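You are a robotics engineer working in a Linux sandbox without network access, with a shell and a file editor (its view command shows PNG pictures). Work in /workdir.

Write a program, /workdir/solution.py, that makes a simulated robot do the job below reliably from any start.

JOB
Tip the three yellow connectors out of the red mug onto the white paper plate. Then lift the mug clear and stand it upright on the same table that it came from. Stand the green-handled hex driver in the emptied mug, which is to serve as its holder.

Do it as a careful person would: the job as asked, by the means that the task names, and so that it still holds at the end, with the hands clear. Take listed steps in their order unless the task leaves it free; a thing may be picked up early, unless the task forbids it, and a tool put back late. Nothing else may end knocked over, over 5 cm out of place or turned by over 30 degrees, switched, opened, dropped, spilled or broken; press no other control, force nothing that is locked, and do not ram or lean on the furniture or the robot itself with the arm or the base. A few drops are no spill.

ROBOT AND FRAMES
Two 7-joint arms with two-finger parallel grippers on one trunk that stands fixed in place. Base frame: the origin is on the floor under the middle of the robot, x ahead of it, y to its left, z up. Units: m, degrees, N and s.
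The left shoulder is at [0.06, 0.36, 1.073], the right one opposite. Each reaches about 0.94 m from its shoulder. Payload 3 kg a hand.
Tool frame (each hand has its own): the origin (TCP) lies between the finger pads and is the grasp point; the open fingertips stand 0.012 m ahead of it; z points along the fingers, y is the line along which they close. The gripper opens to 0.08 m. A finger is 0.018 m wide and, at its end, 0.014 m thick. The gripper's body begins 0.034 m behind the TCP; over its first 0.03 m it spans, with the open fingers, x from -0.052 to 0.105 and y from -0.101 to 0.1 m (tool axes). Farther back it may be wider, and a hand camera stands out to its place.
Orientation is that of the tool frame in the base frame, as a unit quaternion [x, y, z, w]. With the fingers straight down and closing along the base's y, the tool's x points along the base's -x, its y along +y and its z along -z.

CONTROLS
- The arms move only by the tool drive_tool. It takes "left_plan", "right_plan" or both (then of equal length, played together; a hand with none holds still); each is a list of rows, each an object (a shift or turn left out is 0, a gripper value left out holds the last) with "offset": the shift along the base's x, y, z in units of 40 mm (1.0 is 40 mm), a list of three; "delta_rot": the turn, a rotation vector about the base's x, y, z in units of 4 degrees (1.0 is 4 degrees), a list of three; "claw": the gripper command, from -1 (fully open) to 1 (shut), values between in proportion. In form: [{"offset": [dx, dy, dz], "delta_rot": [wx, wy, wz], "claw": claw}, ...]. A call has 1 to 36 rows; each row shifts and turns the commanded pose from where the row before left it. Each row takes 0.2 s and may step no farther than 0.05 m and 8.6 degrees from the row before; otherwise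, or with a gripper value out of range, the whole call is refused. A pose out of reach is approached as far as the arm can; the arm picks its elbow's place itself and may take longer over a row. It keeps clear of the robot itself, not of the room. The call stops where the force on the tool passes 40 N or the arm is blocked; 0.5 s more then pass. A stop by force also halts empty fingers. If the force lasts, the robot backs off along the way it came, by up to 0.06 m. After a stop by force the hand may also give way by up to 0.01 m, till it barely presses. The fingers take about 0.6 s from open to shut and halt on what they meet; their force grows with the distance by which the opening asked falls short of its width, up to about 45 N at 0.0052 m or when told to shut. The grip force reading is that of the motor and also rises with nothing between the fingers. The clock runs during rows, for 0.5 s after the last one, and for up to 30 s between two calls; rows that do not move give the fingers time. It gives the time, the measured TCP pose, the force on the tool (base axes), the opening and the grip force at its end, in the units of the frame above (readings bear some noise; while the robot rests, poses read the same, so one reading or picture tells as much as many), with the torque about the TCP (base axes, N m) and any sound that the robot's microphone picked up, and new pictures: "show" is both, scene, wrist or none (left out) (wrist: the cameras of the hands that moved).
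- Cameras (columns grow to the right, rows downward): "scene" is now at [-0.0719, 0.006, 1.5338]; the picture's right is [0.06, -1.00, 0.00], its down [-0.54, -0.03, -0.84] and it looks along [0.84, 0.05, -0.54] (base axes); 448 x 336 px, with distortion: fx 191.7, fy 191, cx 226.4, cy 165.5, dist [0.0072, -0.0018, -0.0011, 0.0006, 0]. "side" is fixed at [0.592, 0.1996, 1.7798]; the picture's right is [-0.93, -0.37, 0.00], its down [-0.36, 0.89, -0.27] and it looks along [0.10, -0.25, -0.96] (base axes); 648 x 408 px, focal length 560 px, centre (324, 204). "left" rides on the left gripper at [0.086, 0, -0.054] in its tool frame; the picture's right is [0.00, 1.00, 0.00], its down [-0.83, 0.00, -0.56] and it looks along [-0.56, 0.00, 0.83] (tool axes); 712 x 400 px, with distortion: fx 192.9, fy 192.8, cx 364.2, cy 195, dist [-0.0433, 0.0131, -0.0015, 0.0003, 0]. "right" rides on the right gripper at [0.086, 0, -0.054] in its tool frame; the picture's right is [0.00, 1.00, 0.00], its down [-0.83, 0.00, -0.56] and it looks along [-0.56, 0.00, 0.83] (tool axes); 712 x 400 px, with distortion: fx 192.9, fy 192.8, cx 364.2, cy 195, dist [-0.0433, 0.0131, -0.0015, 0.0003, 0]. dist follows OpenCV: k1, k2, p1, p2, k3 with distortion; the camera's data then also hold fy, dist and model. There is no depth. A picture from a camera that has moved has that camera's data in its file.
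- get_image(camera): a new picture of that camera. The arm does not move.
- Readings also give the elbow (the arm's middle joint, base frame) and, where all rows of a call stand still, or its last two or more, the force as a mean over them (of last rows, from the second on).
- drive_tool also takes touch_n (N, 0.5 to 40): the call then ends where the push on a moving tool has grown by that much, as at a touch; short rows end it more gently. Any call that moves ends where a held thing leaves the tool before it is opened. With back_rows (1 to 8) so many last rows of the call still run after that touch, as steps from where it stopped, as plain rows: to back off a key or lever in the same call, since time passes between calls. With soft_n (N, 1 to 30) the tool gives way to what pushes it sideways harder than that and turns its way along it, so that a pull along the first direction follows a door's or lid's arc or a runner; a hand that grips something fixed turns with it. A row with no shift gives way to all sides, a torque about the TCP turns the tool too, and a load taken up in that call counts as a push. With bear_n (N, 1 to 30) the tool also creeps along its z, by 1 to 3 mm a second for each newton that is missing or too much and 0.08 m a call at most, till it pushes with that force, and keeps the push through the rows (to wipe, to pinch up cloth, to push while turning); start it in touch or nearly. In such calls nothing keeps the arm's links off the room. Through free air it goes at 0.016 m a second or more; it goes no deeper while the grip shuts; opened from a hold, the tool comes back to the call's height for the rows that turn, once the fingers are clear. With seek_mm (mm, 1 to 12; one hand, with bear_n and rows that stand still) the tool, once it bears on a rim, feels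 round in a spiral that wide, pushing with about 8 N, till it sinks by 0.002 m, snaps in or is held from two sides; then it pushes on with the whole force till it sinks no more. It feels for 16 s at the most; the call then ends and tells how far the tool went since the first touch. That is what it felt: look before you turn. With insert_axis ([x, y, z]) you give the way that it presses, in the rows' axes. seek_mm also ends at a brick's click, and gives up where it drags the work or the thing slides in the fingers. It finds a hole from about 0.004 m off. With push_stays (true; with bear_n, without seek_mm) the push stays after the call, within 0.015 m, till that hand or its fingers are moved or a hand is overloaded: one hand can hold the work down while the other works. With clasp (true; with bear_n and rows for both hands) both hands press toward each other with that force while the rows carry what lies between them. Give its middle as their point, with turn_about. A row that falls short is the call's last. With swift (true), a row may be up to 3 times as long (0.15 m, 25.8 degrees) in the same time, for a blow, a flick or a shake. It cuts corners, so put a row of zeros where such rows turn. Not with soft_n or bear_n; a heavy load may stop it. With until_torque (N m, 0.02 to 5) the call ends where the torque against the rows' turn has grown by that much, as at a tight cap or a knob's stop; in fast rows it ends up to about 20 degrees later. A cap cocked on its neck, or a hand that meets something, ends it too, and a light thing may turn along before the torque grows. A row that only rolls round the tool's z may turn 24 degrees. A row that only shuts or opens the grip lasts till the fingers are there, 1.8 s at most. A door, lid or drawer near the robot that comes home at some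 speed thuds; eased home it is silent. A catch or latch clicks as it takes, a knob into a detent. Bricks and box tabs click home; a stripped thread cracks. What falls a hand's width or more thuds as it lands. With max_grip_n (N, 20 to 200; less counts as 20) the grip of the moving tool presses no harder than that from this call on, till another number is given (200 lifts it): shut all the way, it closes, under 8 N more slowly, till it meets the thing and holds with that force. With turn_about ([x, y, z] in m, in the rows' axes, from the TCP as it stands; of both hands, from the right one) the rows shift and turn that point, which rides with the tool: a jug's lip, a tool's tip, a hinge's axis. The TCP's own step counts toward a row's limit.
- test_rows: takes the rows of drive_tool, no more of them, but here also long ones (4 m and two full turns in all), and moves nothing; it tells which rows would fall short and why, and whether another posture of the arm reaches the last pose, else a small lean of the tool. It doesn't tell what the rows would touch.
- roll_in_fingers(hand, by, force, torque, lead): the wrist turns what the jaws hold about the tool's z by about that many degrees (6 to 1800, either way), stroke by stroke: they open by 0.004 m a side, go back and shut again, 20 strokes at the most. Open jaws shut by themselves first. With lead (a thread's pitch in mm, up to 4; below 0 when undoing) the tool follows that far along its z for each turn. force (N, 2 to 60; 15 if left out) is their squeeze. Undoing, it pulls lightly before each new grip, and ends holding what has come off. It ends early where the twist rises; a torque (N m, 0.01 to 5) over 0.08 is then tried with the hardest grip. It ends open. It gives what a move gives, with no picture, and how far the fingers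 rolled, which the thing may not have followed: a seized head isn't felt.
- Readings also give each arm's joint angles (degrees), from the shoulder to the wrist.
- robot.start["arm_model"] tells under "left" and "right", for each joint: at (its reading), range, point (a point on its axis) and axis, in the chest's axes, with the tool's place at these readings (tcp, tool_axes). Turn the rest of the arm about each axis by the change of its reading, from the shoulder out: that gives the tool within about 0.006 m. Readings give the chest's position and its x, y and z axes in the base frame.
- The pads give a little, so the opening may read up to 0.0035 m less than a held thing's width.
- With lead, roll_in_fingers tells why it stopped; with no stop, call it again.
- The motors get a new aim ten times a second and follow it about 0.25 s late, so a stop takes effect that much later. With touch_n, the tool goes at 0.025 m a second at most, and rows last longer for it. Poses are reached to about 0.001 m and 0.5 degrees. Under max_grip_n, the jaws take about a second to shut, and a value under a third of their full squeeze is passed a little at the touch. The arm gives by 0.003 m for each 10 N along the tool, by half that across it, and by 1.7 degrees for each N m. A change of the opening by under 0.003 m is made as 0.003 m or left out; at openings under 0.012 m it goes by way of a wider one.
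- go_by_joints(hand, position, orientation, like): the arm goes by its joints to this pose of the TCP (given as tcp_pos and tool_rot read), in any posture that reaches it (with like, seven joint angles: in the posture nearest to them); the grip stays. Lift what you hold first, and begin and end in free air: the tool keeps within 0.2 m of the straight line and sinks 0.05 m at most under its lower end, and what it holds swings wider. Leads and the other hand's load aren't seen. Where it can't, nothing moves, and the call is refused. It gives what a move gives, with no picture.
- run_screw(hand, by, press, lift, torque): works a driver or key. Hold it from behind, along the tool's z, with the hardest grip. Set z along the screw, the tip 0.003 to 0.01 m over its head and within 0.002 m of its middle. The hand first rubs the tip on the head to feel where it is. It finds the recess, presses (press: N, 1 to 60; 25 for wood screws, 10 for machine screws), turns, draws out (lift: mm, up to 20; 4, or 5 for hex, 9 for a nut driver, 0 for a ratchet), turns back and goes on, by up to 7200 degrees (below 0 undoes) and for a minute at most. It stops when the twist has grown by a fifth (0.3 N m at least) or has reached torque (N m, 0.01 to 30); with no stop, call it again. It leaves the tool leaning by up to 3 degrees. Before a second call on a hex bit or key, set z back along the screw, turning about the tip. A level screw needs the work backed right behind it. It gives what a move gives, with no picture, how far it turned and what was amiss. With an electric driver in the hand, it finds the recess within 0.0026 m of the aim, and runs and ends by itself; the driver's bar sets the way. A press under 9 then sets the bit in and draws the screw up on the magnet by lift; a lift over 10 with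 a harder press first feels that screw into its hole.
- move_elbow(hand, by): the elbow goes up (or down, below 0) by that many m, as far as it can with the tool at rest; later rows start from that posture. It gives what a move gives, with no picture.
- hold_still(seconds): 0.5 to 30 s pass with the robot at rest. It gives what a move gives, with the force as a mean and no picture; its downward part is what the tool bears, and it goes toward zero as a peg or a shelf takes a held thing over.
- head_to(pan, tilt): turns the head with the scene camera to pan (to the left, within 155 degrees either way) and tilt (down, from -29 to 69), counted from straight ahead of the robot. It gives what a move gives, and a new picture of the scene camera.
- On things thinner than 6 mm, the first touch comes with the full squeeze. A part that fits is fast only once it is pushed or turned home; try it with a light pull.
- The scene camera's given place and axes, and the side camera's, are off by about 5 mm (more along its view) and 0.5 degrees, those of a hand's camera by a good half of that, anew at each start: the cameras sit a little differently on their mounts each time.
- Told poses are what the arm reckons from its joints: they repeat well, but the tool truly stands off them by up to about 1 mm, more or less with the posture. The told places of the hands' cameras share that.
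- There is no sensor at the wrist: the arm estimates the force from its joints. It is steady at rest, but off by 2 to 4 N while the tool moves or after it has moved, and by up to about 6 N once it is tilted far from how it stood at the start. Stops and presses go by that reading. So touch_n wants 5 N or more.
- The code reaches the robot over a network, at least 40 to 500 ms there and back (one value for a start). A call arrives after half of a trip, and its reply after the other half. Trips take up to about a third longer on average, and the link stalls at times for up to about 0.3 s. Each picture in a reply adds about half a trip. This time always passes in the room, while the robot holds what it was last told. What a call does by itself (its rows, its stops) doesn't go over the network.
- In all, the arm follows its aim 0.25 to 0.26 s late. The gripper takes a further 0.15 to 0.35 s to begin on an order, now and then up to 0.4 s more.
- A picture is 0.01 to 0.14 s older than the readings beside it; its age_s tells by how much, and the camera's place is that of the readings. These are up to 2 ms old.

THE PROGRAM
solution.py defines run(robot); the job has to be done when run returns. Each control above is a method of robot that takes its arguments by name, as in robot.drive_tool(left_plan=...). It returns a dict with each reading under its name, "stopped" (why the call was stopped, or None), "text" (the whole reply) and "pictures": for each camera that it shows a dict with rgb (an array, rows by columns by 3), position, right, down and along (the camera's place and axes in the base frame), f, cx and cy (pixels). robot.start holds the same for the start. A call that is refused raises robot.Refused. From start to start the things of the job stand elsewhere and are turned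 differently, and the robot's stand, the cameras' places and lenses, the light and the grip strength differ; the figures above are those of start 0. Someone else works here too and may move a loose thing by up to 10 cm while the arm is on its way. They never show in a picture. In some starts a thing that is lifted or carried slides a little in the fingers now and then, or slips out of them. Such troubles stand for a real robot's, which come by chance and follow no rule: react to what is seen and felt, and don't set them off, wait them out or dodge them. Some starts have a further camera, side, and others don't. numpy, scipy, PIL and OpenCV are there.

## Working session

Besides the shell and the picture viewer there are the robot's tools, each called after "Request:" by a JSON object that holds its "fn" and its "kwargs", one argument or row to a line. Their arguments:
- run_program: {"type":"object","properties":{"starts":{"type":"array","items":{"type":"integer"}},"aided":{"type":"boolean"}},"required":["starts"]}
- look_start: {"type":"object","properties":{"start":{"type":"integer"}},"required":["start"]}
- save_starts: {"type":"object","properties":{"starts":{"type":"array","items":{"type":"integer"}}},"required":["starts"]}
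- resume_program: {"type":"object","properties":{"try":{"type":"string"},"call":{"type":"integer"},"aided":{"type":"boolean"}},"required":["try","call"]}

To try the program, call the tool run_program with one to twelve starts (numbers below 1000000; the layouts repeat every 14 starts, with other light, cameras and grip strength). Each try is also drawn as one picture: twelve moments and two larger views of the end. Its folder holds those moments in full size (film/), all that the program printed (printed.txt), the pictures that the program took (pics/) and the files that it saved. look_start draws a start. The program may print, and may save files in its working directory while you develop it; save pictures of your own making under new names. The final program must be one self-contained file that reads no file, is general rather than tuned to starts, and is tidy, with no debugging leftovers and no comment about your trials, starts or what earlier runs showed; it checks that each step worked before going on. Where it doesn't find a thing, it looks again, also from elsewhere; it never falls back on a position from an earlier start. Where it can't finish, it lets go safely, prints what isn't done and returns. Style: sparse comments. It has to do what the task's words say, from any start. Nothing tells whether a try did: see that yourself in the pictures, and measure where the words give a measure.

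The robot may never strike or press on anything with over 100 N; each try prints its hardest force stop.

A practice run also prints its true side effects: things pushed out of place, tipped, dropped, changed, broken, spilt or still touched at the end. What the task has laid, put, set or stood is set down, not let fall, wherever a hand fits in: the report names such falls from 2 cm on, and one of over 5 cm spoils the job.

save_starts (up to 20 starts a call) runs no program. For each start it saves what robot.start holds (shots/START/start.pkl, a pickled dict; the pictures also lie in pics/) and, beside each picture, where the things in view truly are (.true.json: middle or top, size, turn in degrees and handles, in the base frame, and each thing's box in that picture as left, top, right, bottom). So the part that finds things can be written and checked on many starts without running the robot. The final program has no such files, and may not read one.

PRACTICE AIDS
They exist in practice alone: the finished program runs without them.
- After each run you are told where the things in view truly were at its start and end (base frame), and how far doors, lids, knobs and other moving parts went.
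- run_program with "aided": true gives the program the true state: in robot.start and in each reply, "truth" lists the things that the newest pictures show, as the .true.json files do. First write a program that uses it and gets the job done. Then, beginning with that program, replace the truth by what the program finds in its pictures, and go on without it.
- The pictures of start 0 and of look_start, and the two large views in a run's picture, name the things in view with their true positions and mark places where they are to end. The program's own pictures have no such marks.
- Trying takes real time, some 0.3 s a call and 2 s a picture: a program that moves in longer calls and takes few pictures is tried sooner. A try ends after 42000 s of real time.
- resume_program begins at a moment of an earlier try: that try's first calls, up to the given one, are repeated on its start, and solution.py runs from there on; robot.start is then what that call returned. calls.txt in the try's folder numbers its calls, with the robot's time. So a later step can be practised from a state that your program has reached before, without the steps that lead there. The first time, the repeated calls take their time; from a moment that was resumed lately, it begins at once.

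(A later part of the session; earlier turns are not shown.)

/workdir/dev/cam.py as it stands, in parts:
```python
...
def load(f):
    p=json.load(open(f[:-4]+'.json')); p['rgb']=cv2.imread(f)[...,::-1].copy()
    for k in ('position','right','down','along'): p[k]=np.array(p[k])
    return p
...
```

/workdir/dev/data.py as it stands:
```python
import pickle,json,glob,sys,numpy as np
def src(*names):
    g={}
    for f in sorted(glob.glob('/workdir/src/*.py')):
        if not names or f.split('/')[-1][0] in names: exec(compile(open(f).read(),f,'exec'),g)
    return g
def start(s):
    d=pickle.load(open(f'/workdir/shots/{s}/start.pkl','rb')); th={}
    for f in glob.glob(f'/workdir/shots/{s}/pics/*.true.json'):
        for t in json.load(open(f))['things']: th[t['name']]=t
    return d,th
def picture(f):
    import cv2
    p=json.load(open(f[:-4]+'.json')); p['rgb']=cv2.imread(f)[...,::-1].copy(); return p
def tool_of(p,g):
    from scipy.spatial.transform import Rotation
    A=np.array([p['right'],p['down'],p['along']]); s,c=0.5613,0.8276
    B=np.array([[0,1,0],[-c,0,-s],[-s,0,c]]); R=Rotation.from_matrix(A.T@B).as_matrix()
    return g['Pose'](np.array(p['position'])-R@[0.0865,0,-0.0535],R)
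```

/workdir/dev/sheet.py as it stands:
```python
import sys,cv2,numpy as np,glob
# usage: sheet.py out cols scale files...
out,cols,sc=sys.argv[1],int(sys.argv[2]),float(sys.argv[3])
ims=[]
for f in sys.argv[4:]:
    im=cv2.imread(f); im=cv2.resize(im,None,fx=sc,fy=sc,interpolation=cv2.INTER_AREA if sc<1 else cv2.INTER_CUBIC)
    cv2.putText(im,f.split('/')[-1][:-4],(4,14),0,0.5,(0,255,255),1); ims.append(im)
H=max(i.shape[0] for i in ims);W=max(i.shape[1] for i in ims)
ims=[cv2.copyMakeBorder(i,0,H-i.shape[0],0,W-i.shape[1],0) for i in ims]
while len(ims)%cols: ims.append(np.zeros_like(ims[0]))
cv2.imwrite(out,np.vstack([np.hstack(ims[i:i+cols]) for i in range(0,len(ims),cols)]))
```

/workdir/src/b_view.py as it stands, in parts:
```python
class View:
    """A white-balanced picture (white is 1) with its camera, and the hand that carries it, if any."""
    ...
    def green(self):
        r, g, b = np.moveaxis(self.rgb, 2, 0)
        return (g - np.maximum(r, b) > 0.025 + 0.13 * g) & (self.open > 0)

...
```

Request:
{"fn": "run_program", "kwargs": {
  "starts": [108,112,113,109,120,121,122,123]
}}

```text
start 108: the program ran to its end; ended at 149 s after 88 calls; force stops 0; side effects: none; picture: runs/013_start108/film.png
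truly, at the start (base frame, m): mug middle [0.692, 0.07, 0.787], turned 180.0 degrees; paper plate middle [0.748, -0.133, 0.749], turned 3.0 degrees; power connector middle [0.696, 0.062, 0.751], turned 0.0 degrees; power connector middle [0.724, 0.062, 0.751], turned 0.0 degrees; power connector middle [0.71, 0.085, 0.751], turned 0.0 degrees; second window-side table top top [0.975, 0.413, 0.74], turned -88.0 degrees; hex driver middle [0.84, 0.206, 0.748], turned 13.0 degrees
truly, at the end (base frame, m): mug middle [0.692, 0.059, 0.787], turned -179.0 degrees; paper plate middle [0.748, -0.133, 0.749], turned 3.0 degrees; power connector middle [0.724, -0.144, 0.749], turned 34.0 degrees; power connector middle [0.799, -0.142, 0.749], turned -157.0 degrees; power connector middle [0.74, -0.119, 0.749], turned -15.0 degrees; second window-side table top top [0.975, 0.413, 0.74], turned -88.0 degrees; hex driver middle [0.711, 0.044, 0.82], turned 89.0 degrees; tool pouch middle [0.937, 0.023, 0.791], turned 90.0 degrees

start 112: the program ran to its end; ended at 159 s after 88 calls; force stops 0; side effects: none; picture: runs/013_start112/film.png
truly, at the start (base frame, m): mug middle [0.692, 0.07, 0.787], turned 180.0 degrees; paper plate middle [0.712, -0.14, 0.749], turned -76.0 degrees; power connector middle [0.696, 0.062, 0.751], turned 0.0 degrees; power connector middle [0.724, 0.062, 0.751], turned 0.0 degrees; power connector middle [0.71, 0.085, 0.751], turned 0.0 degrees; second window-side table top top [0.975, 0.413, 0.74], turned -88.0 degrees; hex driver middle [0.811, 0.21, 0.748], turned -59.0 degrees
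truly, at the end (base frame, m): mug middle [0.693, 0.07, 0.787], turned -179.0 degrees; paper plate middle [0.712, -0.14, 0.749], turned -76.0 degrees; power connector middle [0.685, -0.156, 0.749], turned 74.0 degrees; power connector middle [0.708, -0.186, 0.749], turned 19.0 degrees; power connector middle [0.727, -0.14, 0.749], turned 41.0 degrees; second window-side table top top [0.975, 0.413, 0.74], turned -88.0 degrees; hex driver middle [0.711, 0.055, 0.82], turned 90.0 degrees; tool pouch middle [0.937, 0.023, 0.791], turned 90.0 degrees

start 113: the program ran to its end; ended at 143 s after 89 calls; force stops 0; side effects: none; picture: runs/013_start113/film.png
truly, at the start (base frame, m): mug middle [0.642, -0.03, 0.787], turned 180.0 degrees; paper plate middle [0.735, -0.366, 0.749], turned 95.0 degrees; power connector middle [0.646, -0.038, 0.751], turned 0.0 degrees; power connector middle [0.674, -0.038, 0.751], turned 0.0 degrees; power connector middle [0.66, -0.015, 0.751], turned 0.0 degrees; second window-side table top top [0.925, 0.313, 0.74], turned -88.0 degrees; hex driver middle [0.762, 0.095, 0.748], turned 143.0 degrees
truly, at the end (base frame, m): mug middle [0.648, -0.028, 0.787], turned -178.0 degrees; paper plate middle [0.735, -0.366, 0.749], turned 95.0 degrees; power connector middle [0.703, -0.409, 0.749], turned 6.0 degrees; power connector middle [0.731, -0.425, 0.749], turned 93.0 degrees; power connector middle [0.734, -0.356, 0.749], turned 75.0 degrees; second window-side table top top [0.925, 0.313, 0.74], turned -88.0 degrees; hex driver middle [0.669, -0.042, 0.821], turned 93.0 degrees; tool pouch middle [0.887, -0.077, 0.791], turned 90.0 degrees

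start 109: the program ran to its end; ended at 139 s after 90 calls; force stops 0; side effects: none; picture: runs/013_start109/film.png
truly, at the start (base frame, m): mug middle [0.642, 0.02, 0.787], turned 180.0 degrees; paper plate middle [0.727, -0.301, 0.749], turned -72.0 degrees; power connector middle [0.646, 0.012, 0.751], turned 0.0 degrees; power connector middle [0.674, 0.012, 0.751], turned 0.0 degrees; power connector middle [0.66, 0.035, 0.751], turned 0.0 degrees; second window-side table top top [0.925, 0.363, 0.74], turned -88.0 degrees; hex driver middle [0.831, 0.28, 0.748], turned -100.0 degrees; slim can middle [0.782, 0.516, 0.807], turned 55.0 degrees
truly, at the end (base frame, m): mug middle [0.64, 0.018, 0.787], turned -178.0 degrees; paper plate middle [0.727, -0.301, 0.749], turned -72.0 degrees; power connector middle [0.697, -0.331, 0.749], turned 73.0 degrees; power connector middle [0.722, -0.301, 0.749], turned 86.0 degrees; power connector middle [0.732, -0.359, 0.749], turned 172.0 degrees; second window-side table top top [0.925, 0.363, 0.74], turned -88.0 degrees; hex driver middle [0.658, 0.004, 0.82], turned 90.0 degrees; tool pouch middle [0.887, -0.027, 0.791], turned 90.0 degrees

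start 120: the program ran to its end; ended at 132 s after 90 calls; force stops 0; side effects: none; picture: runs/013_start120/film.png
truly, at the start (base frame, m): mug middle [0.642, 0.02, 0.787], turned 180.0 degrees; paper plate middle [0.674, -0.313, 0.749], turned 176.0 degrees; power connector middle [0.646, 0.012, 0.751], turned 0.0 degrees; power connector middle [0.674, 0.012, 0.751], turned 0.0 degrees; power connector middle [0.66, 0.035, 0.751], turned 0.0 degrees; second window-side table top top [0.925, 0.363, 0.74], turned -88.0 degrees; hex driver middle [0.751, 0.114, 0.748], turned -91.0 degrees; tool pouch middle [0.887, -0.027, 0.791], turned 90.0 degrees
truly, at the end (base frame, m): mug middle [0.635, 0.012, 0.787], turned -179.0 degrees; paper plate middle [0.674, -0.313, 0.749], turned 176.0 degrees; power connector middle [0.693, -0.335, 0.749], turned -163.0 degrees; power connector middle [0.666, -0.33, 0.749], turned 155.0 degrees; power connector middle [0.65, -0.307, 0.753], turned 97.0 degrees; second window-side table top top [0.925, 0.363, 0.74], turned -88.0 degrees; hex driver middle [0.654, -0.003, 0.82], turned 88.0 degrees; tool pouch middle [0.887, -0.027, 0.791], turned 90.0 degrees

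start 121: the program ran to its end; ended at 160 s after 92 calls; force stops 0; side effects: none; picture: runs/013_start121/film.png
truly, at the start (base frame, m): mug middle [0.642, 0.07, 0.787], turned 180.0 degrees; paper plate middle [0.662, -0.206, 0.749], turned 4.0 degrees; power connector middle [0.646, 0.062, 0.751], turned 0.0 degrees; second window-side table top top [0.925, 0.413, 0.74], turned -88.0 degrees; hex driver middle [0.79, 0.397, 0.748], turned 42.0 degrees
truly, at the end (base frame, m): mug middle [0.639, 0.07, 0.787], turned -177.0 degrees; paper plate middle [0.662, -0.206, 0.749], turned 3.0 degrees; power connector middle [0.659, -0.217, 0.749], turned -102.0 degrees; power connector middle [0.665, -0.191, 0.749], turned 74.0 degrees; power connector middle [0.634, -0.189, 0.749], turned 178.0 degrees; second window-side table top top [0.925, 0.413, 0.74], turned -88.0 degrees; hex driver middle [0.658, 0.055, 0.82], turned 90.0 degrees; tool pouch middle [0.887, 0.023, 0.791], turned 90.0 degrees

start 122: the program ran to its end; ended at 356 s after 256 calls; force stops 0; side effects: none; picture: runs/013_start122/film.png
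truly, at the start (base frame, m): mug middle [0.692, 0.07, 0.787], turned 180.0 degrees; paper plate middle [0.748, -0.133, 0.749], turned 3.0 degrees; power connector middle [0.696, 0.062, 0.751], turned 0.0 degrees; power connector middle [0.724, 0.062, 0.751], turned 0.0 degrees; power connector middle [0.71, 0.085, 0.751], turned 0.0 degrees; second window-side table top top [0.975, 0.413, 0.74], turned -88.0 degrees; hex driver middle [0.84, 0.206, 0.748], turned 13.0 degrees
truly, at the end (base frame, m): mug middle [0.692, 0.07, 0.787], turned 180.0 degrees; paper plate middle [0.748, -0.133, 0.749], turned 3.0 degrees; power connector middle [0.76, -0.166, 0.749], turned 148.0 degrees; power connector middle [0.761, -0.126, 0.753], turned 137.0 degrees; power connector middle [0.737, -0.148, 0.749], turned 143.0 degrees; second window-side table top top [0.975, 0.413, 0.74], turned -88.0 degrees; hex driver middle [0.71, 0.055, 0.82], turned 86.0 degrees; tool pouch middle [0.937, 0.023, 0.791], turned 90.0 degrees
Setback: the driver is not where it was
Setback: the driver is not where it was
Setback: the driver is not where it was
Setback: the driver is not where it was
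Setback: the driver is not where it was
Setback: the driver is not where it was
Setback: the driver is not where it was

start 123: the program ran to its end; ended at 162 s after 114 calls; force stops 0; side effects: none; picture: runs/013_start123/film.png
truly, at the start (base frame, m): mug middle [0.642, 0.02, 0.787], turned 180.0 degrees; paper plate middle [0.727, -0.301, 0.749], turned -72.0 degrees; power connector middle [0.646, 0.012, 0.751], turned 0.0 degrees; power connector middle [0.674, 0.012, 0.751], turned 0.0 degrees; power connector middle [0.66, 0.035, 0.751], turned 0.0 degrees; second window-side table top top [0.925, 0.363, 0.74], turned -88.0 degrees; hex driver middle [0.831, 0.28, 0.748], turned -100.0 degrees
truly, at the end (base frame, m): mug middle [0.64, 0.022, 0.787], turned 179.0 degrees; paper plate middle [0.727, -0.301, 0.749], turned -72.0 degrees; power connector middle [0.777, -0.336, 0.749], turned -53.0 degrees; power connector middle [0.759, -0.304, 0.749], turned -49.0 degrees; power connector middle [0.716, -0.305, 0.753], turned 52.0 degrees; second window-side table top top [0.925, 0.363, 0.74], turned -88.0 degrees; hex driver middle [0.657, 0.006, 0.82], turned 90.0 degrees; tool pouch middle [0.887, -0.027, 0.791], turned 90.0 degrees
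Setback: it slipped out of the fingers
```

```bash
cd /workdir; r=runs/013_start122; grep -A60 'check_connectors done' $r/log.txt | grep -v "fit_standing\|spot_mug\|stands_in" | cut -c1-150 | head -30; ls $r/pics/*left.png | head -12 | tr '\n' ' '; python3 dev/sheet.py view/a.png 2 1 $(ls $r/pics/*left.png | sed -n 5,10p); grep -B3 -A3 slipped runs/013_start123/log.txt | cut -c1-150 | head
```

```text
70s c50 check_connectors done 
70s c52 spot_driver [809, 198, 745] yaw 12 tilt -0 
80s c58 spot_driver [808, 197, 745] yaw 13 tilt -0 
80s c59 plan_driver p [-12, 0, 4] z [ 0.  0. -1.] x [-1.  0.  0.] yaw -90 room 0.041 spare 36 (2.2)
93s c66 driver_lies_at True 
95s c68 driver_lies_at True 
96s c70 driver_lies_at False 
96s c70 take_driver SETBACK the driver is not where it was
96s c70 stand_driver SETBACK the driver is not where it was
107s c75 clear_hands done 
107s c77 spot_driver [808, 198, 745] yaw 13 tilt -0 
114s c82 spot_driver [810, 199, 745] yaw 13 tilt -0 
114s c83 plan_driver p [-12, 0, 4] z [ 0.  0. -1.] x [-1.  0.  0.] yaw -90 room 0.035 spare 35 (2.1)
127s c90 driver_lies_at True 
129s c92 driver_lies_at True 
131s c94 driver_lies_at False 
131s c94 take_driver SETBACK the driver is not where it was
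131s c94 stand_driver SETBACK the driver is not where it was
140s c99 clear_hands done 
140s c101 spot_driver [809, 198, 745] yaw 13 tilt -0 
147s c106 spot_driver [808, 197, 745] yaw 13 tilt -0 
147s c107 plan_driver p [-12, 0, 4] z [ 0.  0. -1.] x [-1.  0.  0.] yaw -90 room 0.043 spare 36 (2.1)
160s c114 driver_lies_at True 
162s c116 driver_lies_at True 
164s c118 driver_lies_at False 
164s c118 take_driver SETBACK the driver is not where it was
164s c118 stand_driver SETBACK the driver is not where it was
173s c123 clear_hands done 
173s c125 spot_driver [808, 198, 745] yaw 12 tilt -0 
180s c130 spot_driver [808, 197, 745] yaw 13 tilt -0 
runs/013_start122/pics/000_left.png runs/013_start122/pics/001_left.png runs/013_start122/pics/055_left.png runs/013_start122/pics/062_left.png runs/013_start122/pics/068_left.png runs/013_start122/pics/070_left.png runs/013_start122/pics/077_left.png runs/013_start122/pics/080_left.png runs/013_start122/pics/083_left.png runs/013_start122/pics/085_left.png runs/013_start122/pics/093_left.png runs/013_start122/pics/097_left.png 99s c72 off_the_edge [0, 0, 0] 
100s c73 take_driver w 0.0162 [839, 309, 776] yaw -79 tilt 0 
103s c74   STOP stopped in row 9 (left hand): the held thing left the tool; the commanded pose is now the measured o
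103s c74 insert_driver SETBACK it slipped out of the fingers
103s c74 stand_driver SETBACK it slipped out of the fingers
109s c77 clear_hands done 
109s c79 fit_standing_mug ov 0.84 [656, 21, 737] -1 
109s c79 spot_mug [656, 21, 737] yaw -1 tilt 0 
```

View /workdir/view/a.png

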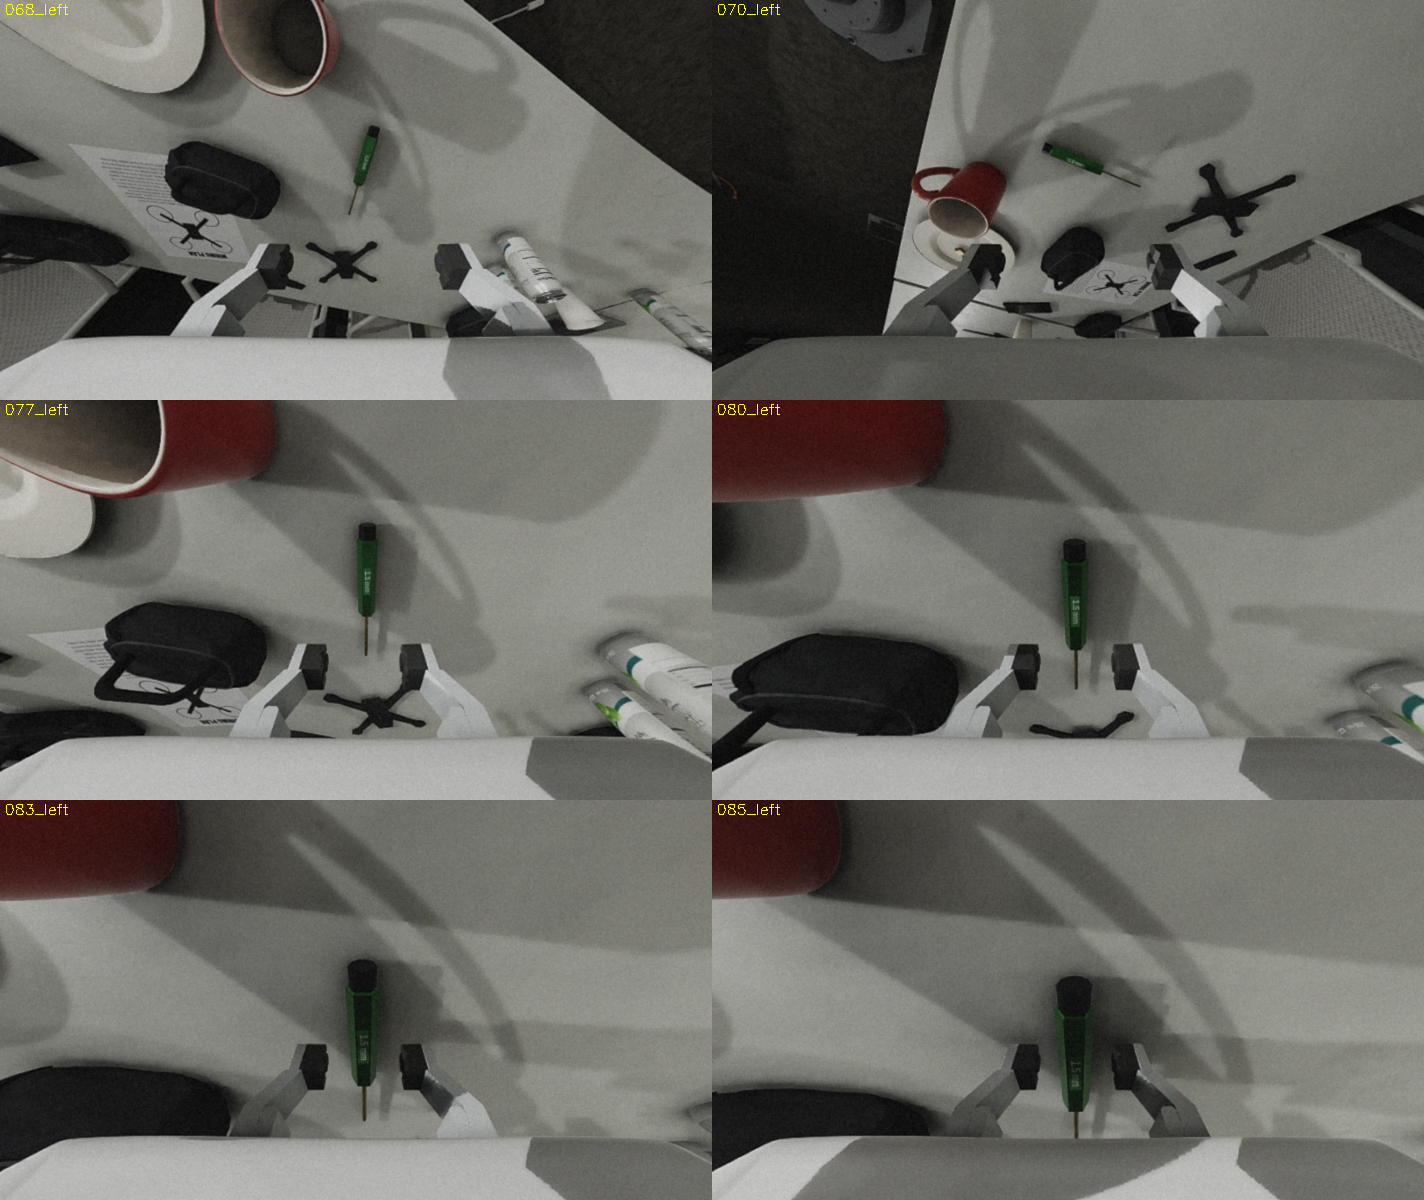

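```bash
cd /workdir/dev; cat > t6.py <<'EOF'
from data import *
import cv2
g=src('a','b','c'); globals().update(g)
for n,pts in (('085',[(361,230),(361,290),(350,240),(340,240),(385,240),(361,195),(100,340),(410,260)]),('077',[(367,150),(367,200),(362,160),(385,160),(170,270),(367,130)])):
    p=picture(f'/workdir/runs/013_start122/pics/{n}_left.png'); v=View(p,tool_of(p,g),0.04)
    for x,y in pts: print(n,(x,y),p['rgb'][y,x],v.rgb[y,x].round(3),v.green()[y,x])
ims=[]
for n in ('068','077','085'):
    p=picture(f'/workdir/runs/013_start122/pics/{n}_left.png'); v=View(p,tool_of(p,g),0.04)
    r,gg,b=np.moveaxis(v.rgb,2,0)
    ims.append(np.hstack([(v.green()*255)[:,150:550],((gg-np.maximum(r,b)>0.012+0.15*gg)*255)[:,150:550],((v.grey<0.3)*255)[:,150:550]]))
cv2.imwrite('/workdir/view/a.png',cv2.resize(np.vstack(ims).astype(np.uint8),None,fx=0.7,fy=0.7,interpolation=cv2.INTER_AREA))
EOF
python3 t6.py
```

```text
085 (361, 230) [13 21 11] [0.111 0.165 0.107] True
085 (361, 290) [23 35 23] [0.177 0.276 0.193] True
085 (350, 240) [42 60 40] [0.312 0.449 0.318] True
085 (340, 240) [57 57 56] [0.429 0.425 0.438] False
085 (385, 240) [30 28 27] [0.234 0.222 0.225] False
085 (361, 195) [16 15 18] [0.126 0.118 0.146] False
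085 (100, 340) [162 163 158] [1.243 1.244 1.292] False
085 (410, 260) [27 28 27] [0.206 0.213 0.221] False
077 (367, 150) [20 42 22] [0.144 0.304 0.165] True
077 (367, 200) [21 41 24] [0.147 0.286 0.175] True
077 (362, 160) [28 54 30] [0.195 0.377 0.218] True
077 (385, 160) [71 71 65] [0.509 0.509 0.492] False
077 (170, 270) [24 25 24] [0.161 0.167 0.173] False
077 (367, 130) [15 17 14] [0.108 0.112 0.108] False
```

View /workdir/view/a.png

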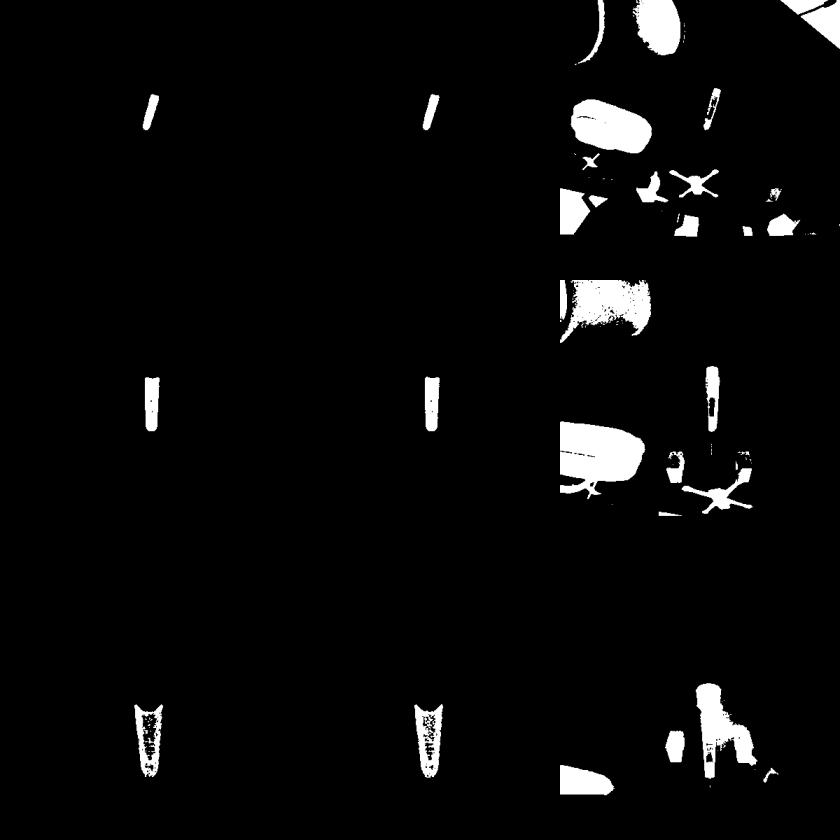

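```bash
cd /workdir; python3 - <<'EOF'
import json
for t in json.load(open('/workdir/shots/0/pics/000_side.true.json'))['things']:
    if t['name'] in ('power connector','mug'): print(t)
EOF
r=runs/013_start123; grep -h find_connectors runs/01[123]*/log.txt | cut -c1-130 | head -30;  ls $r/pics/*right.png | sed -n 18,22p
```

```text
{'name': 'mug', 'centre': [0.692, 0.07, 0.787], 'size': [0.116, 0.078, 0.095], 'yaw': 180.0, 'tilt': 0, 'foot_top_z': [0.74, 0.835], 'handles': [[0.638, 0.07, 0.795]], 'box': [266, 235, 331, 286]}
{'name': 'power connector', 'centre': [0.696, 0.062, 0.751], 'size': [0.016, 0.016, 0.008], 'yaw': 0.0, 'tilt': 0, 'foot_top_z': [0.747, 0.755], 'box': [293, 258, 307, 270]}
{'name': 'power connector', 'centre': [0.724, 0.062, 0.751], 'size': [0.016, 0.016, 0.008], 'yaw': 0.0, 'tilt': 0, 'foot_top_z': [0.747, 0.755], 'box': [279, 253, 293, 264]}
{'name': 'power connector', 'centre': [0.71, 0.085, 0.751], 'size': [0.016, 0.016, 0.008], 'yaw': 0.0, 'tilt': 0, 'foot_top_z': [0.747, 0.755], 'box': [282, 267, 295, 278]}
81s c46 find_connectors [([23, -25], 1), ([-2, 25], 1), ([-17, -10], 1)] true [] 
72s c46 find_connectors [([-1, 0], 2), ([-31, -52], 1)] true [] 
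72s c46 find_connectors [([21, -29], 1), ([-11, 18], 1), ([-13, -26], 1)] true [] 
70s c46 find_connectors [([3, -60], 1), ([16, 4], 1), ([-8, -5], 1)] true [] 
73s c46 find_connectors [([-2, 16], 1), ([17, -24], 1), ([-17, -5], 1)] true [] 
77s c46 find_connectors [([-14, 8], 1), ([18, -11], 1), ([-13, -17], 1)] true [] 
72s c46 find_connectors [([28, -22], 1), ([-35, 15], 1), ([-5, -5], 1)] true [] 
92s c46 find_connectors [([-16, -8], 2), ([17, 11], 1)] true [] 
76s c51 find_connectors [([-32, -46], 1), ([-10, 26], 1), ([15, -13], 1)] true [[-33, -46, 10], [15, -13, 10], [-12, 26, 10]] 
71s c51 find_connectors [([1, 3], 2), ([-47, -29], 1)] true [[-46, -30, 8], [-5, 13, 8], [7, -7, 8]] 
68s c47 find_connectors [([-11, -61], 1), ([5, -19], 1), ([-31, 15], 1)] true [[-11, -61, 11], [4, -19, 11], [-33, 14, 15]] 
125s c110 find_connectors [([-25, -56], 1), ([15, -5], 1), ([-6, -16], 1)] true [[14, -4, 12], [-7, -15, 12], [-26, -54, 12]] 
105s c74 find_connectors [([-12, -1], 1), ([15, -10], 1), ([-30, -21], 1)] true [[-31, -22, 10], [-13, -2, 10], [14, -11, 10]] 
75s c51 find_connectors [([-3, -49], 1), ([16, -14], 1), ([-6, 5], 1)] true [[16, -14, 12], [-8, 5, 16], [-3, -47, 12]] 
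75s c51 find_connectors [([16, -8], 2), ([0, -56], 1)] true [[19, -2, 12], [9, -16, 16], [-1, -53, 16]] 
73s c51 find_connectors [([18, -32], 1), ([-10, 11], 1), ([-11, -19], 1)] true [[-11, -21, 11], [-10, 11, 11], [19, -32, 11]] 
92s c51 find_connectors [([-10, -18], 1), ([12, -2], 1), ([-20, -36], 1)] true [[12, -4, 11], [-11, -19, 11], [-23, -35, 15]] 
91s c51 find_connectors [([-16, -30], 1), ([-8, 23], 1), ([28, -48], 1)] true [[-16, -31, 10], [26, -47, 14], [-9, 23, 10]] 
84s c50 find_connectors [([51, -8], 1), ([-7, 15], 1), ([-22, -9], 1)] true [] 
79s c52 find_connectors [([5, -58], 1), ([-31, -29], 1), ([-6, 2], 1)] true [] 
90s c50 find_connectors [([-5, -45], 1), ([-27, -13], 1), ([16, 2], 1)] true [] 
77s c50 find_connectors [([-3, -59], 1), ([-31, -42], 1), ([0, 13], 1)] true [] 
75s c50 find_connectors [([20, -24], 1), ([-8, -18], 1), ([-21, 6], 1)] true [] 
90s c52 find_connectors [([4, 15], 1), ([-28, 17], 1), ([-2, -11], 1)] true [] 
70s c50 find_connectors [([-11, -15], 1), ([12, -34], 1), ([15, 6], 1)] true [] 
71s c50 find_connectors [([52, -35], 1), ([34, -3], 1), ([-8, -3], 1)] true [] 
runs/013_start123/pics/056_right.png
runs/013_start123/pics/058_right.png
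runs/013_start123/pics/061_right.png
runs/013_start123/pics/063_right.png
runs/013_start123/pics/096_right.png
```

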